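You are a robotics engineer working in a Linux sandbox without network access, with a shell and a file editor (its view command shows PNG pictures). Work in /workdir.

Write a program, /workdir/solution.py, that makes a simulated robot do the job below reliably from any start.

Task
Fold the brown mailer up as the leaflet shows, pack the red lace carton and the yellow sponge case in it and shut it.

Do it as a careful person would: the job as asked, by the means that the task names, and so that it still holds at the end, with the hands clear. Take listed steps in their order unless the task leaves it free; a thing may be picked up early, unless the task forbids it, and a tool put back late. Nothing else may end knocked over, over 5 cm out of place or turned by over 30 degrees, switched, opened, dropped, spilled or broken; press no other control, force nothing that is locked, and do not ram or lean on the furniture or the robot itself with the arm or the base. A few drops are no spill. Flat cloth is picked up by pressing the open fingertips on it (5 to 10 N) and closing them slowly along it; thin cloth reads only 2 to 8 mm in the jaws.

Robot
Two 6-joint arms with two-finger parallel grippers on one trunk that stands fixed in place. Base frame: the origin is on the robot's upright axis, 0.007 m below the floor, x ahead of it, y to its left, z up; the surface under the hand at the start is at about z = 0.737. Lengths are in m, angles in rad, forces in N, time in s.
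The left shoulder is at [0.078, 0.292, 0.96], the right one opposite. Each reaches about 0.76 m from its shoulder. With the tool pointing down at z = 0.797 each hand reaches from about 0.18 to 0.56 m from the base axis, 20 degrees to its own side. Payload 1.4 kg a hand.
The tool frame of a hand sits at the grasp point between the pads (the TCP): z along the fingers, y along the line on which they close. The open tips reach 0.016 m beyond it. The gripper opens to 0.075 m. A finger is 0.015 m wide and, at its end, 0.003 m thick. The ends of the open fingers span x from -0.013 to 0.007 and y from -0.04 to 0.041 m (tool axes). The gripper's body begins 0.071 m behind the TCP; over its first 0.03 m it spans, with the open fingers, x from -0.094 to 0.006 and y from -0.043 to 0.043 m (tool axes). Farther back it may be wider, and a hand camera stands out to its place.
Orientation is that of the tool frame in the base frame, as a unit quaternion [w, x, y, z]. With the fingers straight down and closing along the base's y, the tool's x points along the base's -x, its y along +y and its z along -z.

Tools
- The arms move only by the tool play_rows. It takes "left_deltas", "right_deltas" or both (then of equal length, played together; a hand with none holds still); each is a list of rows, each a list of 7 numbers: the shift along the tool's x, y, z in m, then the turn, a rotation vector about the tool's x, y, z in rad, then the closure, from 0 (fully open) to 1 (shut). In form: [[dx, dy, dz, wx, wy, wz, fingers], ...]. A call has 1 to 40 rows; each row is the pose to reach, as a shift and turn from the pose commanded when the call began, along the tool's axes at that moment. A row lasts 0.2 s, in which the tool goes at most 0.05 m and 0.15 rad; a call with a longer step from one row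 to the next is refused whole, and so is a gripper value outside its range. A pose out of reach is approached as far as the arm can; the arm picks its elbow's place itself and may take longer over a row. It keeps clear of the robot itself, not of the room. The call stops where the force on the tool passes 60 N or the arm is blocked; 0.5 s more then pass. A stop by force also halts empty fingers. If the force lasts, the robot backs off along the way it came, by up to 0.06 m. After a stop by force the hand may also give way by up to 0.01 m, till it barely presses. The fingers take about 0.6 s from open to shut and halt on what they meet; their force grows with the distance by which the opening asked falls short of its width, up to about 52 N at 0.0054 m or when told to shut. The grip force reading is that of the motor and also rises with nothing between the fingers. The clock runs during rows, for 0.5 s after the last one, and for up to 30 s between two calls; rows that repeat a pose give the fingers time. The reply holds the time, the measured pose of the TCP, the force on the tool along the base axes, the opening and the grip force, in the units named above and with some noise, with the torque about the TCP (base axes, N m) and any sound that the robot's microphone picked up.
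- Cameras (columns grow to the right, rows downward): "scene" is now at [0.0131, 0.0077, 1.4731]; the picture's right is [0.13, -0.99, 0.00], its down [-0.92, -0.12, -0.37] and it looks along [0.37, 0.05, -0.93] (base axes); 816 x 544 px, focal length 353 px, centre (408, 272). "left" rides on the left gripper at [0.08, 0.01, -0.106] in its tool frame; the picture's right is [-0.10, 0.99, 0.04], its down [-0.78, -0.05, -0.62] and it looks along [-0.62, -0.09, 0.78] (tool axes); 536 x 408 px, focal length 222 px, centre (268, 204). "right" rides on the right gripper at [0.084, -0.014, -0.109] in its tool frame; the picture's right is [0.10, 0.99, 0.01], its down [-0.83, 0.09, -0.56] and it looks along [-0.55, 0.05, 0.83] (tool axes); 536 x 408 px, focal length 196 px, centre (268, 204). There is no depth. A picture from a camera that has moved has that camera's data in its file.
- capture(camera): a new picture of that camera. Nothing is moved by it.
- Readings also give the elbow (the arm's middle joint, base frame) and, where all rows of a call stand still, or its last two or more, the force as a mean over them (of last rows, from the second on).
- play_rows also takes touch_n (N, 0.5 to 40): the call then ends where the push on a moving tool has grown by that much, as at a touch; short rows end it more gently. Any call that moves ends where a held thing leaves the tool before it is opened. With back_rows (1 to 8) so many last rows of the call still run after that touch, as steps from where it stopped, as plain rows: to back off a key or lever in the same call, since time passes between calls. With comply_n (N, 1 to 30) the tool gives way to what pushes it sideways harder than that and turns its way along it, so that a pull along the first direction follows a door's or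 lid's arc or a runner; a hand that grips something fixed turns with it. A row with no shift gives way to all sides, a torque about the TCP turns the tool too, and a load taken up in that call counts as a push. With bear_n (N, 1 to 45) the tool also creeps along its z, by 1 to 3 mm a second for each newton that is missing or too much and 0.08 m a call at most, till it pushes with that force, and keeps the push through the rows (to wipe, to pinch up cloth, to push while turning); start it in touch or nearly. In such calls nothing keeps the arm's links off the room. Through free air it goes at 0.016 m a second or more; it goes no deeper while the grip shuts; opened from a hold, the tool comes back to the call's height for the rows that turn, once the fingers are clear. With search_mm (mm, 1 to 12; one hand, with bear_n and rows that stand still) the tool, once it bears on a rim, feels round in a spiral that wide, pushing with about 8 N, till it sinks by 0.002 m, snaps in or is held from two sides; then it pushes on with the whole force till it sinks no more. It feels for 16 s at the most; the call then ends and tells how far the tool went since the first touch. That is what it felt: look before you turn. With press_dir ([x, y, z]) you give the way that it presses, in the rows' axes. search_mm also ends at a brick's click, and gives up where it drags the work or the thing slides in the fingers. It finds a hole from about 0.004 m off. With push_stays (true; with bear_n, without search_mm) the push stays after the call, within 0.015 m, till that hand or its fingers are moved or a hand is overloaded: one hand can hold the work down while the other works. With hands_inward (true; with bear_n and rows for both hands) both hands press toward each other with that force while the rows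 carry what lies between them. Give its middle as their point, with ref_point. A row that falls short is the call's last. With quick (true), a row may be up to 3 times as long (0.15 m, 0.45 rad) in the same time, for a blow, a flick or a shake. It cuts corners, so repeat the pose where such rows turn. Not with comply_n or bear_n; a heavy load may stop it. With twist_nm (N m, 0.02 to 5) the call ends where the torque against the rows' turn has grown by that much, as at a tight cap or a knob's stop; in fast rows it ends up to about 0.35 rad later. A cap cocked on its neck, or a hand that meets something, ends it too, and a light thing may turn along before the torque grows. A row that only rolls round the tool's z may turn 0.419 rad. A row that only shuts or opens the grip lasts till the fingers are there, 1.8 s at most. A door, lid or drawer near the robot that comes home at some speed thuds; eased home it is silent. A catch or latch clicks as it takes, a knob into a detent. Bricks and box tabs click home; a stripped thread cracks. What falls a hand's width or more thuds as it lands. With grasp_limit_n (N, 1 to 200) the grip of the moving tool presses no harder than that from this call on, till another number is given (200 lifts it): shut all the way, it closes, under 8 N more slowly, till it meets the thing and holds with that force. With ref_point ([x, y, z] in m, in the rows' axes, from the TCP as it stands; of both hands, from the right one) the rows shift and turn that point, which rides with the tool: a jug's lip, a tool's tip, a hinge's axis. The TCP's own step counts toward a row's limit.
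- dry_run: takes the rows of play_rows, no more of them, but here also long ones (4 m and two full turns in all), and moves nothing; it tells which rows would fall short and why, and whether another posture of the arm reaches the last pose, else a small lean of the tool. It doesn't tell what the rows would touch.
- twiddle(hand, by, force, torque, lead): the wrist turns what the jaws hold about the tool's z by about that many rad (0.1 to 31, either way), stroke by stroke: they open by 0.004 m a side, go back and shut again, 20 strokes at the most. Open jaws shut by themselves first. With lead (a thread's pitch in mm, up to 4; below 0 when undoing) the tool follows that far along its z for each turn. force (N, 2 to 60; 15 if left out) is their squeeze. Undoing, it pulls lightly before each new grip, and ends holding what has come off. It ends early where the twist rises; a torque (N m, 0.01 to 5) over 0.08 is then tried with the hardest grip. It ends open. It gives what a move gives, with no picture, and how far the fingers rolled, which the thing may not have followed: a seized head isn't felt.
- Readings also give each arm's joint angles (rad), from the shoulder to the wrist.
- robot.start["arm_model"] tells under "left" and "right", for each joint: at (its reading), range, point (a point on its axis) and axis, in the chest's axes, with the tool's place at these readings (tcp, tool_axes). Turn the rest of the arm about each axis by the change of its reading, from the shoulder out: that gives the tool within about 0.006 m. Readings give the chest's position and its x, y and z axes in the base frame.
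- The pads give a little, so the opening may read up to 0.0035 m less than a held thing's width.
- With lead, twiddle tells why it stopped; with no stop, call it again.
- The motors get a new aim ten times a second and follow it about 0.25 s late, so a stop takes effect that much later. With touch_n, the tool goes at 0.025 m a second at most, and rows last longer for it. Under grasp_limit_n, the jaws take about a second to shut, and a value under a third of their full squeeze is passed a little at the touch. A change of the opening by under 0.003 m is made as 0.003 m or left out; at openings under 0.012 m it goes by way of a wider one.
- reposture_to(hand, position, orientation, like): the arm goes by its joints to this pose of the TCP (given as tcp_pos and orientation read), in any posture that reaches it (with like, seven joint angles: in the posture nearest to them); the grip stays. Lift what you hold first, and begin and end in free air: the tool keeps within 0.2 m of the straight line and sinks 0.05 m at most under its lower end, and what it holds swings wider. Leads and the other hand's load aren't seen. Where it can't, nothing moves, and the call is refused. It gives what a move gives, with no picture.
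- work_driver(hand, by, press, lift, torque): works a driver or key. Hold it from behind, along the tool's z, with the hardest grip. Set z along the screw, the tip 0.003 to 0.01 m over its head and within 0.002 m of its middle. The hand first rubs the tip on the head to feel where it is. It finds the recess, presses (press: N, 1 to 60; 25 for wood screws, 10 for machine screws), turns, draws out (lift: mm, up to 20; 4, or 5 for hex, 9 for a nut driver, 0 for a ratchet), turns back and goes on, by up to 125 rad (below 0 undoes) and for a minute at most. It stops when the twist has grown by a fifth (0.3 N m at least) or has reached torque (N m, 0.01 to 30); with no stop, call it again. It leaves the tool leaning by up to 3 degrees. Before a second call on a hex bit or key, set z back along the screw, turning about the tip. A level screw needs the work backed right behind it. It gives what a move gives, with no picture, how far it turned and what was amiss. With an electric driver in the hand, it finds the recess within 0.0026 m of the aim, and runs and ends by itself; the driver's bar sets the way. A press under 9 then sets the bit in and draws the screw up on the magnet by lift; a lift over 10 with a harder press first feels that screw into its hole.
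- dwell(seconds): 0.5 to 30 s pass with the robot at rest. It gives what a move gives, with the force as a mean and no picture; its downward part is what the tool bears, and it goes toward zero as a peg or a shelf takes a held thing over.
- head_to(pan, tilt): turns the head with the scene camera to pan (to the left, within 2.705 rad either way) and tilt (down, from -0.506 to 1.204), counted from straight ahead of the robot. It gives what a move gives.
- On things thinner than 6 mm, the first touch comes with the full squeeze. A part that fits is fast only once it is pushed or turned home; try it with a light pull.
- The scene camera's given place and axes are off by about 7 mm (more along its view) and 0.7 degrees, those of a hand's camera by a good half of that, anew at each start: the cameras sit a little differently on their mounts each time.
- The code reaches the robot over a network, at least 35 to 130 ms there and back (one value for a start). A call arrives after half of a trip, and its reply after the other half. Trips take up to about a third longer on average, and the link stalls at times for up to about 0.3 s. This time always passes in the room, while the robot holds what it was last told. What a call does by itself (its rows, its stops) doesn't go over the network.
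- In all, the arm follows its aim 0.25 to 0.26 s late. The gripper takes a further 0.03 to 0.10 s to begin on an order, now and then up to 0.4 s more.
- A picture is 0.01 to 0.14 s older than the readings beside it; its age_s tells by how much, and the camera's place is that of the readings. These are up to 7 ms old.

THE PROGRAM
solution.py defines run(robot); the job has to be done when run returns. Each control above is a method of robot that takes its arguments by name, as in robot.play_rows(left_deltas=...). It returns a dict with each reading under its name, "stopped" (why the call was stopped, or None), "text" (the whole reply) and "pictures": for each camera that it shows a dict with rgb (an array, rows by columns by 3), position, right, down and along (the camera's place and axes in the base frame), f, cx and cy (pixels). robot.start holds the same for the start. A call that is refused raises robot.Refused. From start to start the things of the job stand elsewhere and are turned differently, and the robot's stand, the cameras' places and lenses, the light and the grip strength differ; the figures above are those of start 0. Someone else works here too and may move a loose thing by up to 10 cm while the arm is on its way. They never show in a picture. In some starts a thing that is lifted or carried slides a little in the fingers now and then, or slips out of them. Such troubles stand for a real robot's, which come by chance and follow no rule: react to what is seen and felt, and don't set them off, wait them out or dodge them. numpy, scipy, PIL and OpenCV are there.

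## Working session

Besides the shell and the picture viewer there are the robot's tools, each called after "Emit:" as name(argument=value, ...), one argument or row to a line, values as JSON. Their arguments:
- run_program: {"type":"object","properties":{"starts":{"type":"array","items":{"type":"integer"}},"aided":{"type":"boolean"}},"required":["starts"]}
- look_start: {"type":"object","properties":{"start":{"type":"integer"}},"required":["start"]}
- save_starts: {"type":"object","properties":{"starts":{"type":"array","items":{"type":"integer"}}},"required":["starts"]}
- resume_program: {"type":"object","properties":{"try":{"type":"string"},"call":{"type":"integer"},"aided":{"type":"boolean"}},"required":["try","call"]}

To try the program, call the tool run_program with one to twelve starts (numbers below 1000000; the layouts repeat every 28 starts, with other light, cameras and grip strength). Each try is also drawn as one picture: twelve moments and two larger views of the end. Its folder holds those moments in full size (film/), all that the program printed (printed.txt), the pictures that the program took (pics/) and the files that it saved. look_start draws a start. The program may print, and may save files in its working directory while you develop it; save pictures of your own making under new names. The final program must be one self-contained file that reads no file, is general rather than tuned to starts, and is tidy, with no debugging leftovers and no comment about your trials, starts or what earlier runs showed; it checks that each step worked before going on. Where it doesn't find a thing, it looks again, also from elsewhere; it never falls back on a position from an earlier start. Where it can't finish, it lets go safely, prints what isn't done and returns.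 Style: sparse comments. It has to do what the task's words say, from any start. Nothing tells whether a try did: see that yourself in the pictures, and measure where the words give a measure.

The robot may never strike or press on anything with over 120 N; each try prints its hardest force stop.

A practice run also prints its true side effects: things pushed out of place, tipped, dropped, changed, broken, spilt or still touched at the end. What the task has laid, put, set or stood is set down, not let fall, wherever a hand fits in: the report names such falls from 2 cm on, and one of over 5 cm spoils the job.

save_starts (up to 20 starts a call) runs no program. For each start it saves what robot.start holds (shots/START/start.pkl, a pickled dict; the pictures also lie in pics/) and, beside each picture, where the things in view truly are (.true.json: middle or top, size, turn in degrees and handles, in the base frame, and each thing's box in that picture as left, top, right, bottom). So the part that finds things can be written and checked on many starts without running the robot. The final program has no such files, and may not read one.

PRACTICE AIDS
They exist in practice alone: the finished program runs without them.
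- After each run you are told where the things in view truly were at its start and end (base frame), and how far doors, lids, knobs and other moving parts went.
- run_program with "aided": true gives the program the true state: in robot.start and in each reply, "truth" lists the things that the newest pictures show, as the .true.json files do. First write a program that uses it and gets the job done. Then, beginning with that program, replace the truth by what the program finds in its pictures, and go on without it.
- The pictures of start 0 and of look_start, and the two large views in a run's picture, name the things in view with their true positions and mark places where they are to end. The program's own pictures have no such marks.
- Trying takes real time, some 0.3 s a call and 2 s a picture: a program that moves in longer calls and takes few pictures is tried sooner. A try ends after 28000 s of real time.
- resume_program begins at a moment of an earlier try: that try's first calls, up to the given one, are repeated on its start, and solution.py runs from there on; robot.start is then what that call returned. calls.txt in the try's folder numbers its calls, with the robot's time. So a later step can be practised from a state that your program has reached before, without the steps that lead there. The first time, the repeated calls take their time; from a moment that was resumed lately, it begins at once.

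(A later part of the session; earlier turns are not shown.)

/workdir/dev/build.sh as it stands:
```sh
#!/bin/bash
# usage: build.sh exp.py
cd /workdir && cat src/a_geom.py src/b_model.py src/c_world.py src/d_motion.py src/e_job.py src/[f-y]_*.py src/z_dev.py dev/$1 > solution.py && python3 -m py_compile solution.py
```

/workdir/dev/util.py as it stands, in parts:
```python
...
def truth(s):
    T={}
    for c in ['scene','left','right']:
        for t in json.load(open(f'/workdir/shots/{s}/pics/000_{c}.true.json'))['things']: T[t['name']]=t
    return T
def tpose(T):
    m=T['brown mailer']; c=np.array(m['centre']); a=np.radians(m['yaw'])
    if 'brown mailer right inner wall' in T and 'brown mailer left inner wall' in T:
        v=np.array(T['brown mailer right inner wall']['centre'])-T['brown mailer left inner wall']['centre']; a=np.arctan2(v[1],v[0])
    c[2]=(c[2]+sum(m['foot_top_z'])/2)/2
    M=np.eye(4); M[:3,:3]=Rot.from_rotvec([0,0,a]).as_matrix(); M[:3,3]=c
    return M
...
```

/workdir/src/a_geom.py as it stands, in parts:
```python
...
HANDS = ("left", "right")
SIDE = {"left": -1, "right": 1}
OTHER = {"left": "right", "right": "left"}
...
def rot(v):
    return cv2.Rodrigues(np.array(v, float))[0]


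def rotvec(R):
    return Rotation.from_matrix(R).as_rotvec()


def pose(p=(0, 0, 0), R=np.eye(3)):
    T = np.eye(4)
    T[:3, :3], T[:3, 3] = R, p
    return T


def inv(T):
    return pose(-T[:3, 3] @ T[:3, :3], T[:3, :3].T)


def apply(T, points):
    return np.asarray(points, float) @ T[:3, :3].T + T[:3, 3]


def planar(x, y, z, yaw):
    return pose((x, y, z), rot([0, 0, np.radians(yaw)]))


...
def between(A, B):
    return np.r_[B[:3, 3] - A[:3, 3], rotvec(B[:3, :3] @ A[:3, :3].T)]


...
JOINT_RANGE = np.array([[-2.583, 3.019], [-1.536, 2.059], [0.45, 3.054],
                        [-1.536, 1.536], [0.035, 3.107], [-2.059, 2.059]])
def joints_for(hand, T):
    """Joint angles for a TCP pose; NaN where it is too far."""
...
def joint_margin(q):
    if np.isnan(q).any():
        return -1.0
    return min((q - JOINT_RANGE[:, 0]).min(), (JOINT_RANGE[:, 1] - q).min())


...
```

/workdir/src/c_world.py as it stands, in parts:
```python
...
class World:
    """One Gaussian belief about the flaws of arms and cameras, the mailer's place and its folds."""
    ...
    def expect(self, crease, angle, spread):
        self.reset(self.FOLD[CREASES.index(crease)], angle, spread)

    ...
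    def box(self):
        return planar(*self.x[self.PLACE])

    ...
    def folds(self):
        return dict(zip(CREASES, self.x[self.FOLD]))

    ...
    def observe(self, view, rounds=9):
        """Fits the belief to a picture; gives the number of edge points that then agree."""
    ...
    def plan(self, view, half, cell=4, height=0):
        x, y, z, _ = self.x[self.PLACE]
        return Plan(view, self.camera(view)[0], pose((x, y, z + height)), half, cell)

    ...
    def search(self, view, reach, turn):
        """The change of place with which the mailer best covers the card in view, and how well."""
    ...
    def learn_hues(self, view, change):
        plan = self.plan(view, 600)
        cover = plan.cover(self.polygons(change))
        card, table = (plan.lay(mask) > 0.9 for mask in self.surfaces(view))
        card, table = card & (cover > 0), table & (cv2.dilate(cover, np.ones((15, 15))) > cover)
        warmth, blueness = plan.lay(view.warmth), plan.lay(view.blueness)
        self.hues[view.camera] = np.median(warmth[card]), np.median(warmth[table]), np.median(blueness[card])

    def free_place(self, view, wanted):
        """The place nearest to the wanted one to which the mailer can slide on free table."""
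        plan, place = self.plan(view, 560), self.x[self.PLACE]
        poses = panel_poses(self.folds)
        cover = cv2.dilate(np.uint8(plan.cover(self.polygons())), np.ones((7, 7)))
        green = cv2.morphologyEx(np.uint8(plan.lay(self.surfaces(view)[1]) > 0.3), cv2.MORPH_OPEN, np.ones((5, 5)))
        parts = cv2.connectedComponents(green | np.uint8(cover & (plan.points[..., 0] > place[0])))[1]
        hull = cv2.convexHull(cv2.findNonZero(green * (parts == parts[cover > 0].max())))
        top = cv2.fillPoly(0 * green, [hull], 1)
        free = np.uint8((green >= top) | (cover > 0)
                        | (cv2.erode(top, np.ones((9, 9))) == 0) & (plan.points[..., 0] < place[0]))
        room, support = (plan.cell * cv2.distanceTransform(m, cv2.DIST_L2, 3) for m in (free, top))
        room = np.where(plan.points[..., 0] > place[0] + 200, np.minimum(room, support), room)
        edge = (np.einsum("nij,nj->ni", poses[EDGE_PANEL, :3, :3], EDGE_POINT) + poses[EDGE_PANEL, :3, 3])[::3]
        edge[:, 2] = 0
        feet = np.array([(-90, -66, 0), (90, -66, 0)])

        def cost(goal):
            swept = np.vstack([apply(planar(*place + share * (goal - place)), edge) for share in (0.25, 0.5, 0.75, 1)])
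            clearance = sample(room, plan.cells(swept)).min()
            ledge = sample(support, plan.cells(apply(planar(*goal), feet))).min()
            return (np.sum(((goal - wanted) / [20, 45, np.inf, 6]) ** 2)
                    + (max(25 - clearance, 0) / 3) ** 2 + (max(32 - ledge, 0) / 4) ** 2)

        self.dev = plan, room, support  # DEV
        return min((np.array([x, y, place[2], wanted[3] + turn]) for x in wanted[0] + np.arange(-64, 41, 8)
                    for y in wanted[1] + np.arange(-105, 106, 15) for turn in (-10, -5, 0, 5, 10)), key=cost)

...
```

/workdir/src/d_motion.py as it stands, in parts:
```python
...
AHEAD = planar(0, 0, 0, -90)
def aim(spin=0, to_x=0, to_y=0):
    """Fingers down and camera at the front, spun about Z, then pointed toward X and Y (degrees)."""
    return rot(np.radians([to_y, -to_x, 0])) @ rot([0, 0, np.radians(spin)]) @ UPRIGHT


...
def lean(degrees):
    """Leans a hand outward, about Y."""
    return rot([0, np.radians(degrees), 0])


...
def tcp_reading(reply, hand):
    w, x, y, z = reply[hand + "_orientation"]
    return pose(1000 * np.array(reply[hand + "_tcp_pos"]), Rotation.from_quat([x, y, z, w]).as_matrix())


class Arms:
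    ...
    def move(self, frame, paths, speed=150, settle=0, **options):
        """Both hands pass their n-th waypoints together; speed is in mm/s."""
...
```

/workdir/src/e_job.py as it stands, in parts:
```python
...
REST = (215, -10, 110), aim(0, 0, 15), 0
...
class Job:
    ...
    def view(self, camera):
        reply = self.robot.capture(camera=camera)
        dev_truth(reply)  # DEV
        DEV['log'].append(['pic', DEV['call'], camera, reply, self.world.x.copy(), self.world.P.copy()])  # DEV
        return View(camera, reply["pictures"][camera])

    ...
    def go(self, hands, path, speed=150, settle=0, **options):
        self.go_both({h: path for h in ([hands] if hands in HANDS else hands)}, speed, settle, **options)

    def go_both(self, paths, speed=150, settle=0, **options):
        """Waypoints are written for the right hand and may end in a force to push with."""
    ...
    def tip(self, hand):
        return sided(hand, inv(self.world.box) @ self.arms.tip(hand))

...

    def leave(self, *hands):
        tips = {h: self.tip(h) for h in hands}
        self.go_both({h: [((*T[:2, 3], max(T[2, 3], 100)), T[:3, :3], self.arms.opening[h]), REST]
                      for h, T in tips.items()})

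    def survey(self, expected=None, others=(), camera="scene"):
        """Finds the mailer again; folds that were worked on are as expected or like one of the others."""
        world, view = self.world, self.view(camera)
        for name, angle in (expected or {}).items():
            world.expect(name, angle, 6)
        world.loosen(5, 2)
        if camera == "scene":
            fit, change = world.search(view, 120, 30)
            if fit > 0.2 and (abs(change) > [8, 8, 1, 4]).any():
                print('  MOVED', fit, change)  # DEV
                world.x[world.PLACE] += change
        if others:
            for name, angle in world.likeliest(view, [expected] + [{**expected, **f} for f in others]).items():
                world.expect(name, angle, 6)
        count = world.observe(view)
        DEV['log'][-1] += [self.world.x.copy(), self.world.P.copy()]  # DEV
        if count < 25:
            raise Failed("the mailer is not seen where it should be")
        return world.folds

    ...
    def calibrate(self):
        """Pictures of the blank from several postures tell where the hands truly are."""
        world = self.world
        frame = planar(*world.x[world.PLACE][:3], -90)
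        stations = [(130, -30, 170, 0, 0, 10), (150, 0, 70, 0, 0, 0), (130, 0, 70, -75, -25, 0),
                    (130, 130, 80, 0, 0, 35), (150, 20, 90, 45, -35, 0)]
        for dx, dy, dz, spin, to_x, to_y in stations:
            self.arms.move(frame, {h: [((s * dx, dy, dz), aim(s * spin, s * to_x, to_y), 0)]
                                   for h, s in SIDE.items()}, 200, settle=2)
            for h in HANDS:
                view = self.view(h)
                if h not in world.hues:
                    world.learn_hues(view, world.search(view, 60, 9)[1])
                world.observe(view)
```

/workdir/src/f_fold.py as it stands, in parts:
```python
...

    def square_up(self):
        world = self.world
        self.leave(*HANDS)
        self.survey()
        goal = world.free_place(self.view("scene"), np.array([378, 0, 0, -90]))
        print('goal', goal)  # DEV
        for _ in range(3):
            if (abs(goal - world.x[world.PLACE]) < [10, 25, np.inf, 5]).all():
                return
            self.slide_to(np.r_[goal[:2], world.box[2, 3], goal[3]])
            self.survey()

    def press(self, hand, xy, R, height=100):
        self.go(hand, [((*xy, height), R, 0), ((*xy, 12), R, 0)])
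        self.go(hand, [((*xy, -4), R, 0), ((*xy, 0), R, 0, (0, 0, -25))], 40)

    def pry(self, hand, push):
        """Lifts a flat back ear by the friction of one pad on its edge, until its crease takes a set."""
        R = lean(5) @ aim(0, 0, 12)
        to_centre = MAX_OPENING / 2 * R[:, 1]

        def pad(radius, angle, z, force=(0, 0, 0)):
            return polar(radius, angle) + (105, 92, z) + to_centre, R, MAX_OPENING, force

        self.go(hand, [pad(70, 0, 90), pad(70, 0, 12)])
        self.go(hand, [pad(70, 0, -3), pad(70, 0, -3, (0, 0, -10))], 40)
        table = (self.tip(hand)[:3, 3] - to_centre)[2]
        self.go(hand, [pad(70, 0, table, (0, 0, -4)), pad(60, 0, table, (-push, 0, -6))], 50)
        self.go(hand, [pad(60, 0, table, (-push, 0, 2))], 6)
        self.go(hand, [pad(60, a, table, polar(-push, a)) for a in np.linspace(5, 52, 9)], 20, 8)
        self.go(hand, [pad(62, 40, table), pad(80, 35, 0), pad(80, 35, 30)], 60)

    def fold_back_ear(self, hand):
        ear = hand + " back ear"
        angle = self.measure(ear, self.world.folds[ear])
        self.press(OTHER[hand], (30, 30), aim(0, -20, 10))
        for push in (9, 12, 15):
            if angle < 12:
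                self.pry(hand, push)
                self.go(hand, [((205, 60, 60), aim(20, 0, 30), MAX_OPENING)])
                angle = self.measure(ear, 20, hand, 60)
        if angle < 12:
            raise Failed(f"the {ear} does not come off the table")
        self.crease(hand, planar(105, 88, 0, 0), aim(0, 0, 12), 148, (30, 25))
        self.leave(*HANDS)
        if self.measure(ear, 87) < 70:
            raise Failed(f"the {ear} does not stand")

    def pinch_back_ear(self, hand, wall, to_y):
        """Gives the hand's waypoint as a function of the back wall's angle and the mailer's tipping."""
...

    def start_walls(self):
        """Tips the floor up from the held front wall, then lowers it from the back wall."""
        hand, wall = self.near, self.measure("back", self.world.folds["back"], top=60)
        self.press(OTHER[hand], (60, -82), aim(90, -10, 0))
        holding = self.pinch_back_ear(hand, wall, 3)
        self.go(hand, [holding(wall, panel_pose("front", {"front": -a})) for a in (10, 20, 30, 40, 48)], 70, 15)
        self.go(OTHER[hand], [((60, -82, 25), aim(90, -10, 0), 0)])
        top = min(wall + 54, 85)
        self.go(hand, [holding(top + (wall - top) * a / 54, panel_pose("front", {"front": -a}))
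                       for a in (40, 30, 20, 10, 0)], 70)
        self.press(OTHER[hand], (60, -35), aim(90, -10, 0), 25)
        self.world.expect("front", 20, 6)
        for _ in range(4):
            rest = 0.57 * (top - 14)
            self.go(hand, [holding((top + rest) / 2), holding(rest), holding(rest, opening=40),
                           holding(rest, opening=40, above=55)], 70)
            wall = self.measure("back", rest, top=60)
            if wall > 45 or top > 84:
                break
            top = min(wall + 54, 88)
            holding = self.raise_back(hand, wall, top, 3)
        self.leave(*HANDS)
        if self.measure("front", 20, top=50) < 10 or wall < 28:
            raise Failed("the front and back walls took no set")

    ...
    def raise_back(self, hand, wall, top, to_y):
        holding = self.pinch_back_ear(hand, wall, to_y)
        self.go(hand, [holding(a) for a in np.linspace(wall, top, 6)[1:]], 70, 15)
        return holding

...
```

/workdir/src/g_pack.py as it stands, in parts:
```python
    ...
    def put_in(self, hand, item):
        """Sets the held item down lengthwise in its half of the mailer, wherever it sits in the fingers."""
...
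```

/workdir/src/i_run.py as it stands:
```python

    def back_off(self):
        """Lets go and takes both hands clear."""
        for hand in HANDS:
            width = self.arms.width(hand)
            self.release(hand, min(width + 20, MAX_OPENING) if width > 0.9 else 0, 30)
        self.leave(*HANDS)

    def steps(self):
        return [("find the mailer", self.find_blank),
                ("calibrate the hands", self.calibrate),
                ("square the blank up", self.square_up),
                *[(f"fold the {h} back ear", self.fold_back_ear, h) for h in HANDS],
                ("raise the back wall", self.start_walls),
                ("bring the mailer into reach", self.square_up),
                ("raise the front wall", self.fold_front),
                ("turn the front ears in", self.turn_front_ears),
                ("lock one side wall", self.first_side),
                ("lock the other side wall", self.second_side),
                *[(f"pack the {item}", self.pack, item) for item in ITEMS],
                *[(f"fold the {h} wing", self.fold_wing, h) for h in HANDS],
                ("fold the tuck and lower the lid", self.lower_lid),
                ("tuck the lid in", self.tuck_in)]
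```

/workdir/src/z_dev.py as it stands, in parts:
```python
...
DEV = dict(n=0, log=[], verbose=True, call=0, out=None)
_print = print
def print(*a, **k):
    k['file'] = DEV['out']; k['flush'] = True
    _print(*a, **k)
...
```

```bash
cd /workdir && sed -n '/== 2/,/== 3/p' runs/056_start26/log.txt | cut -c1-200; sed -n '/== 6/,/== 7/p' runs/056_start26/log.txt | cut -c1-200 | head -20; tail -n 12 runs/056_start26/log.txt | head -0; grep "#155" runs/056_start26/log.txt
```

```text
== 2 square the blank up after call 17
#18 t22 | L [-215,-10,110] e[0,0,0] F[-3,0,-1] w0 | R [215,-10,110] e[0,0,0] F[-3,-8,-1] w0 
  TRUE [0.359, -0.021, 0.725] -50.0 tilt 0 
  seen 12 scene 217 of 331 [358.6 -26.2 724.9 -49.8] 
  TRUE [0.359, -0.021, 0.725] -50.0 tilt 0 
goal [378.    0.  724.9 -90. ]
#21 t28 | L [-98,-21,11] e[2,-1,-1] F[0,-1,3] w0 | R [101,-21,13] e[1,-1,1] F[1,0,2] w0 
#22 t29 | L [-100,-21,6] e[0,-1,6] F[-5,0,20] w0 | R [101,-21,4] e[1,-1,4] F[-2,-6,16] w0 
#23 t30 | L [-100,-19,6] e[5,-7,4] F[-2,-2,11] w0 | R [100,-22,4] e[5,14,7] F[0,1,12] w0 
#24 t31 | L [-98,-28,7] e[7,-16,4] F[2,-4,5] w0 | R [102,-17,5] e[7,18,7] F[1,0,6] w0 
#25 t32 | L [-98,-25,7] e[7,-12,3] F[4,-2,4] w0 | R [100,-16,5] e[5,19,6] F[2,2,4] w0 BOX[0.361,-0.017,0.725] -52.0 0 
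#26 t34 | L [-99,-25,7] e[7,-11,2] F[1,-3,5] w0 | R [100,-15,5] e[4,19,5] F[2,0,5] w0 BOX[0.361,-0.015,0.725] -54.0 0 
#27 t35 | L [-98,-27,7] e[7,-13,2] F[3,-2,6] w0 | R [101,-12,5] e[3,21,5] F[1,3,4] w0 BOX[0.362,-0.013,0.725] -55.0 0 
#28 t36 | L [-100,-27,7] e[6,-12,2] F[0,-5,2] w0 | R [99,-14,5] e[1,18,4] F[2,3,3] w0 BOX[0.362,-0.01,0.725] -58.0 0 
#29 t37 | L [-101,-27,6] e[4,-11,2] F[-1,-6,8] w0 | R [99,-13,6] e[0,18,4] F[1,4,2] w0 BOX[0.363,-0.007,0.725] -60.0 0 
#30 t38 | L [-99,-31,6] e[6,-15,1] F[1,-6,8] w0 | R [99,-15,6] e[0,16,4] F[0,4,2] w0 BOX[0.363,-0.005,0.725] -61.0 0 
#31 t39 | L [-100,-21,19] e[0,-1,-1] F[3,4,-3] w0 | R [100,-20,20] e[0,0,0] F[-2,4,-3] w0 
#32 t43 | L [-215,-10,109] e[0,0,-1] F[0,1,0] w0 | R [215,-10,110] e[0,0,0] F[0,-1,1] w0 
  TRUE [0.363, -0.005, 0.725] -61.0 tilt 0 
  MOVED 0.9567557573318481 [-12 -12   0  30]
  seen 13 scene 285 of 333 [363.1  -9.9 724.8 -61.1] 
#34 t47 | L [-99,-21,12] e[1,-1,0] F[-2,-1,3] w0 | R [101,-21,13] e[1,-1,1] F[0,0,4] w0 
#35 t48 | L [-100,-22,5] e[0,-2,5] F[-4,0,21] w0 | R [102,-21,4] e[2,-1,4] F[0,-5,18] w0 
#36 t49 | L [-100,-19,6] e[3,-7,3] F[0,0,14] w0 | R [101,-22,4] e[3,14,7] F[0,2,12] w0 
#37 t50 | L [-98,-31,6] e[6,-18,3] F[2,-3,10] w0 | R [102,-16,4] e[4,19,6] F[1,-1,8] w0 
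#38 t52 | L [-98,-33,6] e[6,-20,2] F[0,-6,9] w0 | R [102,-12,5] e[3,23,6] F[2,3,4] w0 BOX[0.365,-0.002,0.725] -63.0 0 
#39 t53 | L [-99,-32,6] e[5,-18,2] F[0,-5,6] w0 | R [98,-15,5] e[-1,19,4] F[1,3,5] w0 BOX[0.368,0.001,0.725] -66.0 0 
#40 t54 | L [-99,-35,6] e[6,-21,1] F[1,-7,10] w0 | R [98,-13,5] e[-2,20,4] F[1,5,3] w0 BOX[0.369,0.003,0.725] -67.0 0 
#41 t55 | L [-97,-40,6] e[7,-25,1] F[1,-9,12] w0 | R [98,-11,5] e[-2,21,4] F[-1,4,3] w0 BOX[0.37,0.004,0.725] -69.0 0 
#42 t56 | L [-99,-22,19] e[1,-2,-1] F[2,4,-3] w0 | R [101,-19,19] e[1,1,-1] F[0,1,-2] w0 BOX[0.371,0.005,0.725] -70.0 0 
#43 t60 | L [-215,-10,110] e[0,0,0] F[0,-3,0] w0 | R [215,-10,110] e[0,0,0] F[-2,5,-1] w0 
  TRUE [0.371, 0.005, 0.725] -70.0 tilt 0 
  MOVED 0.9578881859779358 [-8  0  0 21]
  seen 14 scene 321 of 330 [371.1   0.2 724.7 -69.8] tuck=-1
#45 t64 | L [-102,-19,13] e[-2,1,1] F[0,-1,3] w0 | R [101,-19,14] e[1,1,2] F[0,0,2] w0 
#46 t65 | L [-102,-20,5] e[-2,0,5] F[-5,-3,20] w0 | R [101,-20,5] e[1,0,5] F[1,-7,12] w0 
#47 t66 | L [-103,-18,6] e[0,-5,2] F[-2,-3,12] w0 | R [99,-22,5] e[-1,14,6] F[0,-1,9] w0 
#48 t68 | L [-102,-28,6] e[2,-14,2] F[1,-4,6] w0 | R [100,-14,5] e[-1,21,6] F[1,5,4] w0 
#49 t69 | L [-101,-33,6] e[2,-19,1] F[0,-6,8] w0 | R [99,-12,5] e[-3,22,5] F[0,3,2] w0 BOX[0.372,0.006,0.725] -72.0 0 
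#50 t70 | L [-100,-38,6] e[3,-23,1] F[0,-9,12] w0 | R [98,-13,5] e[-5,20,4] F[0,5,3] w0 BOX[0.374,0.007,0.725] -74.0 0 
#51 t71 | L [-100,-21,19] e[0,-1,-1] F[1,1,0] w0 | R [101,-19,18] e[1,1,-2] F[-1,0,-2] w0 
#52 t75 | L [-215,-10,110] e[0,0,0] F[0,-2,-2] w0 | R [214,-10,110] e[-1,0,0] F[0,1,1] w0 
  TRUE [0.374, 0.007, 0.725] -74.0 tilt 0 
  MOVED 0.9635998606681824 [-4  4  0 15]
  seen 15 scene 321 of 330 [374.2   2.1 724.7 -74.4] front=-1 tuck=-1
== 3 fold the left back ear after call 53
== 6 bring the mailer into reach after call 111
#112 t218 | L [-216,-12,109] e[-1,-2,-1] F[1,-1,-3] w0 | R [215,-10,110] e[0,0,0] F[0,3,0] w0 
  TRUE [0.371, 0.002, 0.725] -75.0 tilt 0 Lbe=88 Rbe=88
  seen 27 scene 282 of 358 [371.7  -1.5 724.2 -75.3] front=22 back=42 lid=-2 tuck=-1 Lbe=91 Louter=-2 Ltop=2 Rbe=89 Rwing=-1 Router=-2 Rtop=1
  TRUE [0.371, 0.002, 0.725] -75.0 tilt 0 Lbe=88 Rbe=88
goal [378.    0.  724.2 -90. ]
#115 t223 | L [-101,-20,13] e[-1,0,1] F[-1,0,3] w0 | R [101,-19,13] e[1,1,1] F[1,-4,3] w0 
#116 t224 | L [-102,-21,5] e[-2,-1,5] F[-5,-3,22] w0 | R [101,-20,4] e[1,0,4] F[3,-8,19] w0 
#117 t225 | L [-104,-19,6] e[0,-5,3] F[1,-2,10] w0 | R [101,-21,5] e[0,14,6] F[1,0,9] w0 
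#118 t226 | L [-102,-28,7] e[2,-14,2] F[-1,-6,13] w0 | R [101,-16,5] e[0,18,5] F[1,4,7] w0 
#119 t228 | L [-100,-35,6] e[3,-21,1] F[2,-7,9] w0 | R [102,-12,5] e[0,22,5] F[2,2,6] w0 BOX[0.372,0.003,0.725] -76.0 0 
#120 t229 | L [-99,-40,6] e[4,-26,1] F[1,-11,14] w0 | R [100,-16,5] e[-2,17,4] F[1,2,2] w0 BOX[0.373,0.004,0.725] -77.0 0 
#121 t230 | L [-101,-22,18] e[-1,-2,-2] F[1,1,-2] w0 | R [101,-21,19] e[1,-1,-1] F[-2,3,-4] w0 BOX[0.374,0.004,0.725] -78.0 0 back=40
#122 t234 | L [-215,-9,110] e[0,1,0] F[-1,-4,0] w0 | R [215,-10,110] e[0,0,0] F[0,-1,0] w0 
  TRUE [0.374, 0.004, 0.725] -78.0 tilt 0 front=23 Lbe=88 Rbe=88
  MOVED 0.9545283317565918 [-4  0  0 12]
  seen 28 scene 287 of 356 [373.9   0.1 724.2 -78. ] front=22 back=42 lid=-2 tuck=-1 Lbe=90 Louter=-2 Ltop=2 Rbe=89 Rwing=-2 Router=-2 Rtop=1
#124 t238 | L [-100,-20,12] e[0,0,0] F[-2,0,3] w0 | R [101,-20,13] e[1,0,1] F[1,-1,3] w0 
#125 t239 | L [-101,-21,5] e[-1,-1,5] F[-5,-4,22] w0 | R [101,-20,4] e[1,0,4] F[2,-4,18] w0 
#126 t240 | L [-103,-19,6] e[1,-5,3] F[2,-1,10] w0 | R [101,-21,5] e[-1,14,6] F[1,1,12] w0 
#155 t314 | R [85,-40,42] e[10,12,3] F[2,-4,3] w2 BOX[0.375,0.007,0.726] -81.0 1 Rfe=122 right hand out of reach, approached as far as the arm can: row 17 (row 17: the arm would meet the other arm; short by 0.004 m and 0.105 rad)
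```

```bash
cd /workdir && cat dev/reach.py; cat dev/geo.py | head -60; ls shots | tr '\n' ' '; cat dev/util.py
```

```text
# ideal robot over a grid of mailer places: joint margin and body clearance per step
import sys,os; sys.path.insert(0,'/workdir/dev'); os.makedirs('/tmp/fake',exist_ok=True); os.chdir('/tmp/fake')
import geo, util, solution as S, numpy as np
from scipy.spatial import cKDTree
S.DEV['out']=open('/dev/null','w'); S.dev_played=lambda *a:0
REC={}
def command_for(s,hand,T):
    q=S.joints_for(hand,T); m=S.joint_margin(q)
    if m<REC['m'][0]: REC['m']=(m,hand[0]+(str(1+np.minimum(q-S.JOINT_RANGE[:,0],S.JOINT_RANGE[:,1]-q).argmin()) if m>-1 else 'far'),S.sided(hand,S.inv(s.box)@T@S.TIP)[:3,3].round())
    return T
S.World.command_for=command_for; S.World.true_tcp=lambda s,h,T:T
PARTS=np.vstack(list(geo.parts(40).values()))[::9]
class Fake:
    def __init__(s):
        s.start=util.start(13); s.T={h:S.tcp_reading(s.start,h) for h in S.HANDS}; s.w={h:75 for h in S.HANDS}; s.t=0
    def play_rows(s,**k):
        T0=dict(s.T); n=len(k.get('left_deltas') or k['right_deltas']); s.t+=.2*n+.7
        for i in range(n):
            cl=[]
            for h in S.HANDS:
                if h+'_deltas' in k:
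                    r=np.array(k[h+'_deltas'][i]); T=T0[h]@S.pose(1000*r[:3],S.rot(r[3:6])); d=S.between(s.T[h],T)
                    assert np.linalg.norm(d[:3])<50 and np.linalg.norm(d[3:])<.15,d
                    s.T[h]=T; s.w[h]=75*(1-r[6])
                v=S.apply(s.T[h]@S.TIP,PARTS); cl.append(v); v=v[(v[:,2]>785)&(v[:,2]<890)]
                if len(v): REC['b']=min(REC['b'],v[:,0].min()-175)
            if HH and i%2==0: REC['h']=min(REC['h'],cKDTree(cl[0]).query(cl[1],distance_upper_bound=40)[0].min())
        r=dict(stopped=None,text='heard: click',time_s=s.t)
        for h in S.HANDS:
            x,y,z,w=S.Rotation.from_matrix(s.T[h][:3,:3]).as_quat()
            r.update({h+'_tcp_pos':s.T[h][:3,3]/1000,h+'_orientation':[w,x,y,z],h+'_width':max(s.w[h],11)/1000,h+'_contact_force':[0,0,0]})
        return r
_give=S.give
S.give=lambda *a:np.nan_to_num(_give(*a))
def survey(s,expected=None,others=(),camera=0):
    for n,a in (expected or {}).items(): s.world.expect(n,a,1)
    return s.world.folds
S.Job.survey=survey; S.Job.see_item=lambda *a:None
S.Job.square_up=lambda s:s.leave(*S.HANDS)
S.Job.pack=lambda s,it:(s.put_in('left' if it=='carton' else 'right',it),s.leave(*S.HANDS))
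HH='-h' in sys.argv; V='-v' in sys.argv
for place in eval(sys.argv[1]):
    f=Fake(); j=S.Job(f); j.world.x[j.world.PLACE]=[place[0],place[1],730,place[2]-90]; out=''
    REC.update(m=(9,),b=99,h=99); j.go(S.HANDS,[S.REST])
    for k,(name,fn,*a) in list(enumerate(j.steps()))[3:]:
        REC.update(m=(9,),b=99,h=99); fn(*a)
        o=(' %s%s'%(REC['m'][1],'' if REC['m'][0]==-1 else '=%.2f'%REC['m'][0])+(str(REC['m'][2]) if V else '') if REC['m'][0]<.1 else '')+(' body%.0f'%REC['b'] if REC['b']<5 else '')+(' hands%.0f'%REC['h'] if REC['h']<20 else '')
        if o: out+=' [%d%s]'%(k,o)
    print(place,'%.0fs'%f.t,out,flush=True)
import sys,os; sys.path.insert(0,'/workdir'); sys.path.insert(0,'/workdir/dev')
from solution import *
from builtins import print
import util
from scipy.spatial import cKDTree
def xmin(d): return -np.interp(d,[0,52,60,66,87],[11,51,68,93,93])
def parts(w):
    P={}
    for s in (1,-1):
        P['f%+d'%s]=np.array([(x,s*(w/2+y),-d) for d in np.arange(0,82,3.) for x in np.linspace(4,xmin(d),int((4-xmin(d))/3)+1) for y in np.linspace(0,3+.27*d,2+int(d/15))])
    P['body']=np.array([(x,y,-d) for d in np.arange(81,118,6.) for x in np.linspace(6,-94,21) for y in np.linspace(-43,43,18)])
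    P['wrist']=np.array([(-44+33*cosd(a),33*sind(a),-d) for d in np.arange(117,215,8.) for a in range(0,360,15)])
    P['cam']=np.array([(84+x,y,-130+z) for x in (-14,-7,0,7,14) for y in np.linspace(-25,25,9) for z in (-14,-7,0,7,14)]+[(x,0,-135) for x in range(-10,80,4)])
    return P
def dist_panel(name,T,pts):
    q=apply(inv(T),pts); o=PANELS[name][3][:,:2]; a,b=o,np.roll(o,-1,0)
    t=np.clip(((q[:,None,:2]-a)*(b-a)).sum(2)/((b-a)**2).sum(1),0,1)
    d=np.linalg.norm(q[:,None,:2]-a-t[...,None]*(b-a),axis=2).min(1)*~in_polygon(PANELS[name][3],q)
    return np.hypot(d,q[:,2]-1.5)-1.5
BOX=planar(390,0,732,-90)
def check(folds,*hands,box=None,lim=10,tag=''):
    box=BOX if box is None else box
    poses=panel_poses(folds); clouds=[]; out=tag
    for h,p,R,w in hands:
        T=sided(h,pose(p,R)); P=parts(w); W={k:apply(T,v) for k,v in P.items()}; clouds.append(np.vstack(list(W.values())))
        q=joints_for(h,box@T@inv(TIP)); out+=' %s jm%.2f'%(h[0].upper(),joint_margin(q))
        if not np.isnan(q).any():
            _,pts,ax=chain(h,q); a5=ax[4]*SIDE[h]; u=ax[3]; v5=np.cross(a5,u)
            W['motor']=apply(inv(box),[pts[4]+d*a5+33*(cosd(a)*u+sind(a)*v5) for d in range(0,101,10) for a in range(0,360,20)]); P['motor']=0*W['motor']-180
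        cx,wx=apply(box@T,(84,0,-125))[0],apply(box@T,(-44,0,-182))[0]
        if cx<205: out+=' CAM%.0f'%cx
        if wx<210: out+=' WRIST%.0f'%wx
        for k,v in W.items():
            i=v[:,2].argmin()
            if v[i,2]<lim and P[k][i,2]<-3: out+=' %s/table=%.0f'%(k,v[i,2])
            for n,Tp in zip(NAMES,poses):
                d=dist_panel(n,Tp,v); i=d.argmin()
                if d[i]<lim: out+=' %s/%s=%.0f@%.0f'%(k,dev_short({n:0})[:-2],d[i],-P[k][d<max(d[i],0)+.01,2].min())
    if len(clouds)>1: out+=' hands %.0f'%cKDTree(clouds[0]).query(clouds[1])[0].min()
    print(out)
def draw(folds,*hands,k=.8):
    poses=panel_poses(folds); ims=[]
    for ax,lo,hi in (((0,2),(-260,-10),(260,290)),((1,2),(-220,-10),(230,290)),((0,1),(-260,-170),(260,130))):
        im=np.full((int((hi[1]-lo[1])*k),int((hi[0]-lo[0])*k),3),255,np.uint8)
        px=lambda v:np.round(np.c_[(v[:,ax[0]]-lo[0])*k,(hi[1]-v[:,ax[1]])*k]).astype(np.int32)
        for (h,p,R,w),c in zip(hands,((120,120,255),(60,190,60))):
            for v in parts(w).values():
                for u in px(apply(sided(h,pose(p,R)),v)): cv2.circle(im,tuple(u),0,c,-1)
        for n,T in zip(NAMES,poses): cv2.polylines(im,[px(apply(T,PANELS[n][3]))],True,(170,60,0),1)
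        ims.append(im)
    return np.hstack(ims)
def F(**k):
    f={}
    for a,v in k.items():
        n={'fe':'front ear','be':'back ear'}
        if a[0] in 'LRB':
            for h in HANDS:
                if a[0] in (h[0].upper(),'B'):
                    if a[1:]=='side':
                        for m,x in zip(('outer','top','inner'),v): f[h+' '+m]=x
0 1 10 11 12 13 14 15 16 17 18 19 2 20 21 22 23 24 25 26 27 28 3 32 33 35 36 37 38 4 42 5 51 52 54 56 6 60 61 7 71 73 78 8 88 89 9 97 import json,pickle,numpy as np,cv2,glob
from scipy.spatial.transform import Rotation as Rot
np.set_printoptions(precision=3,suppress=True,linewidth=200)
def truth(s):
    T={}
    for c in ['scene','left','right']:
        for t in json.load(open(f'/workdir/shots/{s}/pics/000_{c}.true.json'))['things']: T[t['name']]=t
    return T
def tpose(T):
    m=T['brown mailer']; c=np.array(m['centre']); a=np.radians(m['yaw'])
    if 'brown mailer right inner wall' in T and 'brown mailer left inner wall' in T:
        v=np.array(T['brown mailer right inner wall']['centre'])-T['brown mailer left inner wall']['centre']; a=np.arctan2(v[1],v[0])
    c[2]=(c[2]+sum(m['foot_top_z'])/2)/2
    M=np.eye(4); M[:3,:3]=Rot.from_rotvec([0,0,a]).as_matrix(); M[:3,3]=c
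    return M
def start(s): return pickle.load(open(f'/workdir/shots/{s}/start.pkl','rb'))
def loadpic(path):
    d=json.load(open(path.replace('.png','.json')))
    for k in ('position','right','down','along'): d[k]=np.array(d[k])
    d['rgb']=cv2.imread(path)[:,:,::-1].copy()
    return d
def proj(p,P):
    d=P-p['position']
    z=d@p['along']
    return np.stack([p['cx']+p['f']*(d@p['right'])/z,p['cy']+p['f']*(d@p['down'])/z],-1)
def rectify(p,M,x0=-260,x1=260,y0=-150,y1=340,k=3,z=1.5,off=0.5):
    X,Y=np.meshgrid(np.arange(x0*k,x1*k)/k,np.arange(y1*k,y0*k,-1)/k)
    P=np.stack([X,Y,0*X+z],-1)/1000@M[:3,:3].T+M[:3,3]
    uv=(proj(p,P)-off).astype(np.float32)
    return cv2.remap(p['rgb'],uv[...,0],uv[...,1],cv2.INTER_CUBIC)
def save(name,im): cv2.imwrite('/workdir/pics/'+name,np.clip(im,0,255).astype(np.uint8)[...,::-1] if im.ndim==3 else np.clip(im,0,255).astype(np.uint8))
def grid(ims,n):
    ims=list(ims)
    h=max(i.shape[0] for i in ims); w=max(i.shape[1] for i in ims)
    ims=[cv2.copyMakeBorder(np.ascontiguousarray(i),0,h-i.shape[0],0,w-i.shape[1],cv2.BORDER_CONSTANT) for i in ims]
    while len(ims)%n: ims.append(np.zeros_like(ims[0]))
    return np.vstack([np.hstack(ims[i:i+n]) for i in range(0,len(ims),n)])
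```

```bash
cd /workdir && cp -r src /tmp/src_056 && python3 - <<'E'
import re
def sub(f,a,b):
    s=open('src/'+f).read(); assert s.count(a)==1,(f,a,s.count(a)); open('src/'+f,'w').write(s.replace(a,b))
s=open('src/f_fold.py').read()
i=s.index('    def press(self')
s='\n'+s[i:]
s=s.replace('''    def start_walls(self):''','''    def square_up(self):
        """Carries the mailer by a standing ear to where both hands work best."""
        world = self.world
        self.survey()
        goal = world.free_place(self.view("scene"), np.array([385, 0, 0, -90]))
        print('goal', goal)  # DEV
        for _ in range(3):
            start, wall = world.x[world.PLACE].copy(), world.folds["back"]
            way = (goal - start) * (1, 1, 0, 1)
            if (abs(way) < [8, 20, 1, 3]).all():
                return
            holding = self.pinch_back_ear(self.lead, wall, 10)
            shifts = [inv(world.box) @ planar(*start + share * way + (0, 0, 2, 0)) for share in np.linspace(0, 1, 6)]
            self.go(self.lead, [holding(wall, shift) for shift in shifts], 50, 2)
            world.x[world.PLACE] += way
            self.go(self.lead, [holding(wall), holding(wall, opening=40), holding(wall, opening=40, above=55)], 70)
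            self.leave(self.lead)
            self.survey()

    def start_walls(self):''')
s=s.replace('''    def press(self, hand, xy, R, height=100):
''','''    def press(self, hand, xy, R, height=100):
        xy, R = self.straight(hand, (*xy, 0), R)[0][:2], self.straight(hand, (*xy, 0), R)[1]
''') if 0 else s
s=s.replace('''        self.press(OTHER[hand], (30, 30), aim(0, -20, 10))
''','''        p, R = self.straight(OTHER[hand], (30, 30, 0), aim(0, -20, 10))
        self.press(OTHER[hand], p[:2], R)
''')
s=s.replace('''        holding = self.pinch_back_ear(hand, wall, 3)
        self.go(hand, [holding(wall, panel''','''        to_y = np.interp(self.world.box[0, 3], (310, 385), (-17, 0))
        holding = self.pinch_back_ear(hand, wall, to_y)
        self.go(hand, [holding(wall, panel''')
s=s.replace("holding = self.raise_back(hand, wall, top, 3)","holding = self.raise_back(hand, wall, top, to_y)")
open('src/f_fold.py','w').write(s)
sub('e_job.py','''    def leave(self, *hands):
        tips = {h: self.tip(h) for h in hands}
        self.go_both({h: [((*T[:2, 3], max(T[2, 3], 100)), T[:3, :3], self.arms.opening[h]), REST]
                      for h, T in tips.items()})
''','''    def straight(self, hand, p, R):
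        """The waypoint that stays where it would be if the mailer lay straight."""
        turn = rot([0, 0, SIDE[hand] * np.radians(-90 - self.world.x[self.world.PLACE][3])])
        return turn @ p, turn @ R

    def leave(self, *hands):
        tips = {h: self.tip(h) for h in hands}
        self.go_both({h: [((*T[:2, 3], max(T[2, 3], 100)), T[:3, :3], self.arms.opening[h]),
                          (*self.straight(h, *REST[:2]), 0)] for h, T in tips.items()})
''')
sub('e_job.py','''                world.observe(view)
''' if 0 else '''                    world.learn_hues(view, world.search(view, 60, 9)[1])
                world.observe(view)
''','''                    world.learn_hues(view, world.search(view, 60, 9)[1])
                world.observe(view)
        self.leave(*HANDS)
        self.lead = min(HANDS, key=lambda h: np.linalg.norm(
            apply(world.box, (170 * SIDE[h], 90, 0))[:2] - (60, -300 * SIDE[h])))
''')
sub('i_run.py','''                ("square the blank up", self.square_up),
                *[(f"fold the {h} back ear", self.fold_back_ear, h) for h in HANDS],
''','''                ("fold one back ear", lambda: self.fold_back_ear(self.lead)),
                ("square the blank up", self.square_up),
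                ("fold the other back ear", lambda: self.fold_back_ear(OTHER[self.lead])),
''')
sub('c_world.py','''(plan.cell * cv2.distanceTransform(m, cv2.DIST_L2, 3) for''','''(plan.cell * cv2.distanceTransform(m, cv2.DIST_L2, 3).clip(0, 99) for''')
E
cat > dev/ed.py <<'E'
def sub(f,a,b,n=1):
    f='/workdir/src/'+[x for x in __import__('os').listdir('/workdir/src') if x.startswith(f)][0]
    s=open(f).read(); assert s.count(a)==n,(f,a,s.count(a)); open(f,'w').write(s.replace(a,b))
def method(f,name,text):
    import re
    f='/workdir/src/'+[x for x in __import__('os').listdir('/workdir/src') if x.startswith(f)][0]
    s=open(f).read(); i=s.index('    def %s('%name); m=re.search(r'\n\n(    def |    @|\n)',s[i:])
    j=i+m.start()+2 if m else len(s)
    t=text.strip('\n')
    open(f,'w').write(s[:i]+(t+('\n\n' if m else '\n') if t else '')+s[j:])
E
python3 - <<'E'
import sys; sys.path.insert(0,'/workdir/dev'); import util, numpy as np
L=[]
for s in range(28):
    M=util.tpose(util.truth(s)); L.append((round(M[0,3]*1000),round(M[1,3]*1000),round(np.degrees(np.arctan2(M[1,0],M[0,0]))+90)))
print(dict(enumerate(L))); open('/workdir/dev/layouts.py','w').write('LAYOUTS=%r\n'%L)
E
```

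```text
{0: (301, 52, 15), 1: (351, -13, -5), 2: (402, -77, -7), 3: (340, -49, 8), 4: (458, -63, -33), 5: (338, -94, -53), 6: (342, 86, 3), 7: (429, -84, 19), 8: (315, -47, -4), 9: (374, -28, 4), 10: (380, -124, 8), 11: (399, -60, 7), 12: (397, 2, 18), 13: (386, 13, -5), 14: (329, -85, -9), 15: (360, -61, -14), 16: (379, -124, -9), 17: (390, -28, -6), 18: (410, -29, 5), 19: (389, 43, -7), 20: (396, -14, -20), 21: (415, -7, -1), 22: (407, 75, -24), 23: (442, -106, 26), 24: (313, 54, 27), 25: (339, -26, 22), 26: (359, -21, 40), 27: (358, -15, 10)}
```

```bash
cd /workdir && cat > dev/x_dry.py <<'E'
def dry(robot, places, steps):
    import copy
    out=open('log.txt','w'); DEV['out']=open('/dev/null','w'); globals()['dev_played']=lambda *a:0
    World.command_for=lambda s,h,T:T; World.true_tcp=lambda s,h,T:T
    real=Job(robot); real.arms.move(AHEAD,{h:[((SIDE[h]*200,380,900),aim(SIDE[h]*30,0,10),0)] for h in HANDS},200)
    _give=give; globals()['give']=lambda *a:np.nan_to_num(_give(*a))
    class Fake:
        def __init__(s):
            s.start=robot.start; s.T={h:tcp_reading(s.start,h) for h in HANDS}; s.w={h:75 for h in HANDS}; s.rec=[]; s.k=0
        def play_rows(s,**k):
            import traceback
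            who=[f for f in traceback.extract_stack() if f.name not in ('go','go_both','move','play','play_rows','insist','carry')][-1]
            T0=dict(s.T); n=len(k.get('left_deltas') or k['right_deltas'])
            for i in range(n):
                for h in HANDS:
                    if h+'_deltas' in k:
                        r=np.array(k[h+'_deltas'][i]); s.T[h]=T0[h]@pose(1000*r[:3],rot(r[3:6])); s.w[h]=75*(1-r[6])
                if not s.rec or max(np.linalg.norm(between(s.T[h],s.rec[-1][0][h])*[1,1,1,150,150,150]) for h in HANDS)>(25 if i<n-1 else 4):
                    s.rec.append((dict(s.T),dict(s.w),'%d %s:%d'%(s.k,who.name,who.lineno),inv(s.j.world.box)))
            r=dict(stopped=None,text='heard: click',time_s=0)
            for h in HANDS:
                x,y,z,w=Rotation.from_matrix(s.T[h][:3,:3]).as_quat()
                r.update({h+'_tcp_pos':s.T[h][:3,3]/1000,h+'_orientation':[w,x,y,z],h+'_width':max(s.w[h],11)/1000,h+'_contact_force':[0,0,0]})
            return r
    def survey(s,expected=None,others=(),camera=0):
        for n,a in (expected or {}).items(): s.world.expect(n,a,1)
        return s.world.folds
    Job.survey=survey; Job.see_item=lambda *a:None; Job.view=lambda *a:None
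    Job.pack=lambda s,it:(s.put_in('left' if it=='carton' else 'right',it),s.leave(*HANDS))
    for place in places:
        f=Fake(); j=f.j=Job(f); j.world.x[j.world.PLACE]=[place[0],place[1],730,place[2]-90]
        g=place[3:] or place; World.free_place=lambda *a:np.array([g[0],g[1],730,g[2]-90.])
        j.leave(*HANDS); j.lead=min(HANDS,key=lambda h:np.linalg.norm(apply(j.world.box,(170*SIDE[h],90,0))[:2]-(60,-300*SIDE[h]))); f.rec=[]
        for k,(name,fn,*a) in list(enumerate(j.steps()))[2:max(steps)+1]:
            f.k=k; n=len(f.rec); fn(*a)
            if k not in steps: del f.rec[n:]
        bad={}
        for T,w,tag,B in f.rec:
            for h in HANDS:
                q=joints_for(h,T[h]); m=joint_margin(q)
                if m<.08:
                    key=(tag,h[0]+('far' if m==-1 else 'j%d'%(1+np.minimum(q-JOINT_RANGE[:,0],JOINT_RANGE[:,1]-q).argmin()))); bad[key]=min(bad.get(key,9),round(m,2))
        for i in range(0,len(f.rec),24):
            c=f.rec[i:i+25]; d={}
            for h in HANDS:
                Ds=[inv(real.arms.command[h])@e[0][h] for e in c]
                d[h+'_deltas']=[np.r_[D[:3,3]/1000,rotvec(D[:3,:3]),np.clip(1-e[1][h]/75,0,1)].tolist() for D,e in zip(Ds,c)]
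            try: t=robot.dry_run(**d)['text']
            except robot.Refused as e: _print('refused',e,file=out); continue
            if 'row' in t and not DEV.get('shown'): _print(t,file=out); DEV['shown']=1
            for line in t.split('\n'):
                for m in re.finditer(r'row (\d+): ([^;)]*)',line):
                    if 'meet' in m[2]:
                        key=(c[int(m[1])-1][2],line[0]+' '+m[2].split()[-1]+('(jump)' if m[1]=='1' else '')); bad[key]=bad.get(key,0)+1
        _print(place,' '.join('[%s %s %s]'%(*k,v) for k,v in bad.items()),file=out,flush=True)
E
(cat dev/x_dry.py dev/layouts.py; echo "def run(robot): dry(robot,[p+(385,p[1]/2,0) for p in LAYOUTS],[2,3])") > dev/x_tmp.py; dev/build.sh x_tmp.py
```

```text
(no output)
```

Emit:
run_program(
  starts=[13],
  aided=true,
)

```text
start 13: the program ran to its end; ended at 11 s after 93 calls; force stops 0; side effects: none; picture: runs/057_start13/film.png
truly, at the start (base frame, m): brown mailer middle [0.386, 0.013, 0.733], turned -95.0 degrees; red lace carton middle [0.41, 0.41, 0.741], turned 165.0 degrees; brown mailer inside top [0.39, 0.013, 0.735], turned -95.0 degrees; yellow sponge case middle [0.406, -0.316, 0.741], turned -24.0 degrees; brown mailer right front ear middle [0.278, -0.113, 0.733], turned to -0.0 degrees (shut 90.0, open 0.0); brown mailer left wall top middle [0.402, 0.187, 0.733], turned to 0.0 degrees (shut 90.0, open 0.0); brown mailer left outer wall middle [0.399, 0.152, 0.733], turned to 0.0 degrees (shut 90.0, open 0.0); brown mailer left front ear middle [0.302, 0.156, 0.733], turned to -0.0 degrees (shut 90.0, open 0.0); brown mailer right outer wall middle [0.374, -0.126, 0.733], turned to 0.0 degrees (shut 90.0, open 0.0); brown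 mailer left inner wall middle [0.405, 0.221, 0.733], turned to 0.0 degrees (shut 90.0, open 0.0); brown mailer right wall top middle [0.371, -0.161, 0.733], turned to 0.0 degrees (shut 90.0, open 0.0); brown mailer right inner wall middle [0.368, -0.195, 0.733], turned to 0.0 degrees (shut 90.0, open 0.0); brown mailer front wall middle [0.289, 0.022, 0.733], turned to 0.0 degrees (shut 90.0, open 0.0); brown mailer left back ear middle [0.495, 0.139, 0.733], turned to 0.0 degrees (shut 90.0, open 0.0); brown mailer right back ear middle [0.471, -0.13, 0.733], turned to 0.0 degrees (shut 90.0, open 0.0); brown mailer back wall middle [0.484, 0.004, 0.733], turned to -0.0 degrees (shut 90.0, open 0.0)
truly, at the end (base frame, m): brown mailer middle [0.386, 0.013, 0.733], turned -95.0 degrees; red lace carton middle [0.41, 0.41, 0.741], turned 165.0 degrees; brown mailer inside top [0.39, 0.013, 0.735], turned -95.0 degrees; yellow sponge case middle [0.406, -0.316, 0.741], turned -24.0 degrees; brown mailer left wall top middle [0.402, 0.187, 0.733], turned to 0.0 degrees (shut 90.0, open 0.0); brown mailer right inner wall middle [0.368, -0.195, 0.733], turned to 0.0 degrees (shut 90.0, open 0.0); brown mailer left inner wall middle [0.405, 0.221, 0.733], turned to 0.0 degrees (shut 90.0, open 0.0); brown mailer right wall top middle [0.371, -0.161, 0.733], turned to 0.0 degrees (shut 90.0, open 0.0); brown mailer left outer wall middle [0.399, 0.152, 0.733], turned to 0.0 degrees (shut 90.0, open 0.0); brown mailer right outer wall middle [0.374, -0.126, 0.733], turned to 0.0 degrees (shut 90.0, open 0.0); brown mailer left front ear middle [0.302, 0.156, 0.733], turned to -0.0 degrees (shut 90.0, open 0.0); brown mailer right back ear middle [0.471, -0.13, 0.733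], turned to 0.0 degrees (shut 90.0, open 0.0); brown mailer right front ear middle [0.278, -0.113, 0.733], turned to -0.0 degrees (shut 90.0, open 0.0); brown mailer left back ear middle [0.495, 0.139, 0.733], turned to 0.0 degrees (shut 90.0, open 0.0); brown mailer front wall middle [0.289, 0.022, 0.733], turned to 0.0 degrees (shut 90.0, open 0.0); brown mailer right lid wing middle [0.571, -0.125, 0.733], turned to 0.0 degrees (shut 90.0, open 0.0)
truly, parts that move: brown mailer right front ear turns from 90 (shut) to 0 (open) degrees: -0 at the start, -0 to -0 on the way, -0 at the end; brown mailer left wall top turns from 90 (shut) to 0 (open) degrees: 0 at the start, 0 to 0 on the way, 0 at the end; brown mailer left outer wall turns from 90 (shut) to 0 (open) degrees: 0 at the start, 0 to 0 on the way, 0 at the end; brown mailer left front ear turns from 90 (shut) to 0 (open) degrees: -0 at the start, -0 to -0 on the way, -0 at the end; brown mailer right outer wall turns from 90 (shut) to 0 (open) degrees: 0 at the start, 0 to 0 on the way, 0 at the end; brown mailer left inner wall turns from 90 (shut) to 0 (open) degrees: 0 at the start, 0 to 0 on the way, 0 at the end; brown mailer right wall top turns from 90 (shut) to 0 (open) degrees: 0 at the start, 0 to 0 on the way, 0 at the end; brown mailer right inner wall turns from 90 (shut) to 0 (open) degrees: 0 at the start, 0 to 0 on the way, 0 at the end
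```

```bash
cd /workdir && cat $(ls -d runs/* | tail -1)/log.txt | cut -c1-600
```

```text
every row is in reach
(301, 52, 15, 385, 26.0, 0) 
(351, -13, -5, 385, -6.5, 0) 
(402, -77, -7, 385, -38.5, 0) 
(340, -49, 8, 385, -24.5, 0) 
(458, -63, -33, 385, -31.5, 0) 
(338, -94, -53, 385, -47.0, 0) [2 crease:894 rj3 -0.08] [2 crease:895 rj3 -0.01] [2 fold_back_ear:817 r body 1]
(342, 86, 3, 385, 43.0, 0) 
(429, -84, 19, 385, -42.0, 0) 
(315, -47, -4, 385, -23.5, 0) 
(374, -28, 4, 385, -14.0, 0) 
(380, -124, 8, 385, -62.0, 0) 
(399, -60, 7, 385, -30.0, 0) 
(397, 2, 18, 385, 1.0, 0) 
(386, 13, -5, 385, 6.5, 0) 
(329, -85, -9, 385, -42.5, 0) 
(360, -61, -14, 385, -30.5, 0) 
(379, -124, -9, 385, -62.0, 0) 
(390, -28, -6, 385, -14.0, 0) 
(410, -29, 5, 385, -14.5, 0) 
(389, 43, -7, 385, 21.5, 0) 
(396, -14, -20, 385, -7.0, 0) 
(415, -7, -1, 385, -3.5, 0) 
(407, 75, -24, 385, 37.5, 0) 
(442, -106, 26, 385, -53.0, 0) 
(313, 54, 27, 385, 27.0, 0) [2 fold_back_ear:817 l body 1]
(339, -26, 22, 385, -13.0, 0) 
(359, -21, 40, 385, -10.5, 0) [3 square_up:857 lj6 0.03] [2 fold_back_ear:817 l body 1]
(358, -15, 10, 385, -7.5, 0) 
```

```bash
cd /workdir && python3 - <<'E'
import sys; sys.path.insert(0,'dev'); from ed import *
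sub('f','''    def pry(self, hand, push):''','''    def ear_slant(self, hand):
        """How far a hand has to point ahead to work on its back ear."""
        return np.interp(apply(self.world.box, (170 * SIDE[hand], 90, 0))[0], (270, 450), (-6, 12))

    def pry(self, hand, push):''')
sub('f','R = lean(5) @ aim(0, 0, 12)','R = lean(5) @ aim(0, 0, self.ear_slant(hand))')
sub('f','aim(20, 0, 30), MAX','aim(20, 0, self.ear_slant(hand) + 15), MAX')
sub('f','planar(105, 88, 0, 0), aim(0, 0, 12)','planar(105, 88, 0, 0), aim(0, 0, self.ear_slant(hand))')
sub('f','pinch_back_ear(self.lead, wall, 10)','pinch_back_ear(self.lead, wall, self.ear_slant(self.lead))')
E
(cat dev/x_dry.py dev/layouts.py; echo "def run(robot):
    k=int(1000*robot.start['left_tcp_pos'][0]+1000*robot.start['left_tcp_pos'][1])
    dry(robot,[(385,0,0),(385,0,5),(385,0,-5),(385,-50,4),(385,-50,-4),(365,0,0),(365,-50,0),(350,-40,0),(405,0,0),(405,-50,0),(420,-60,0),(385,-90,0),(301,52,0,385,0,0),(315,-47,0,385,0,0),(330,-85,-5,385,0,0),(338,-94,-53,385,-40,0),(313,54,27,385,0,0),(359,-21,40,385,0,0)],range(2,17))") > dev/x_tmp.py; dev/build.sh x_tmp.py
```

```text
(no output)
```

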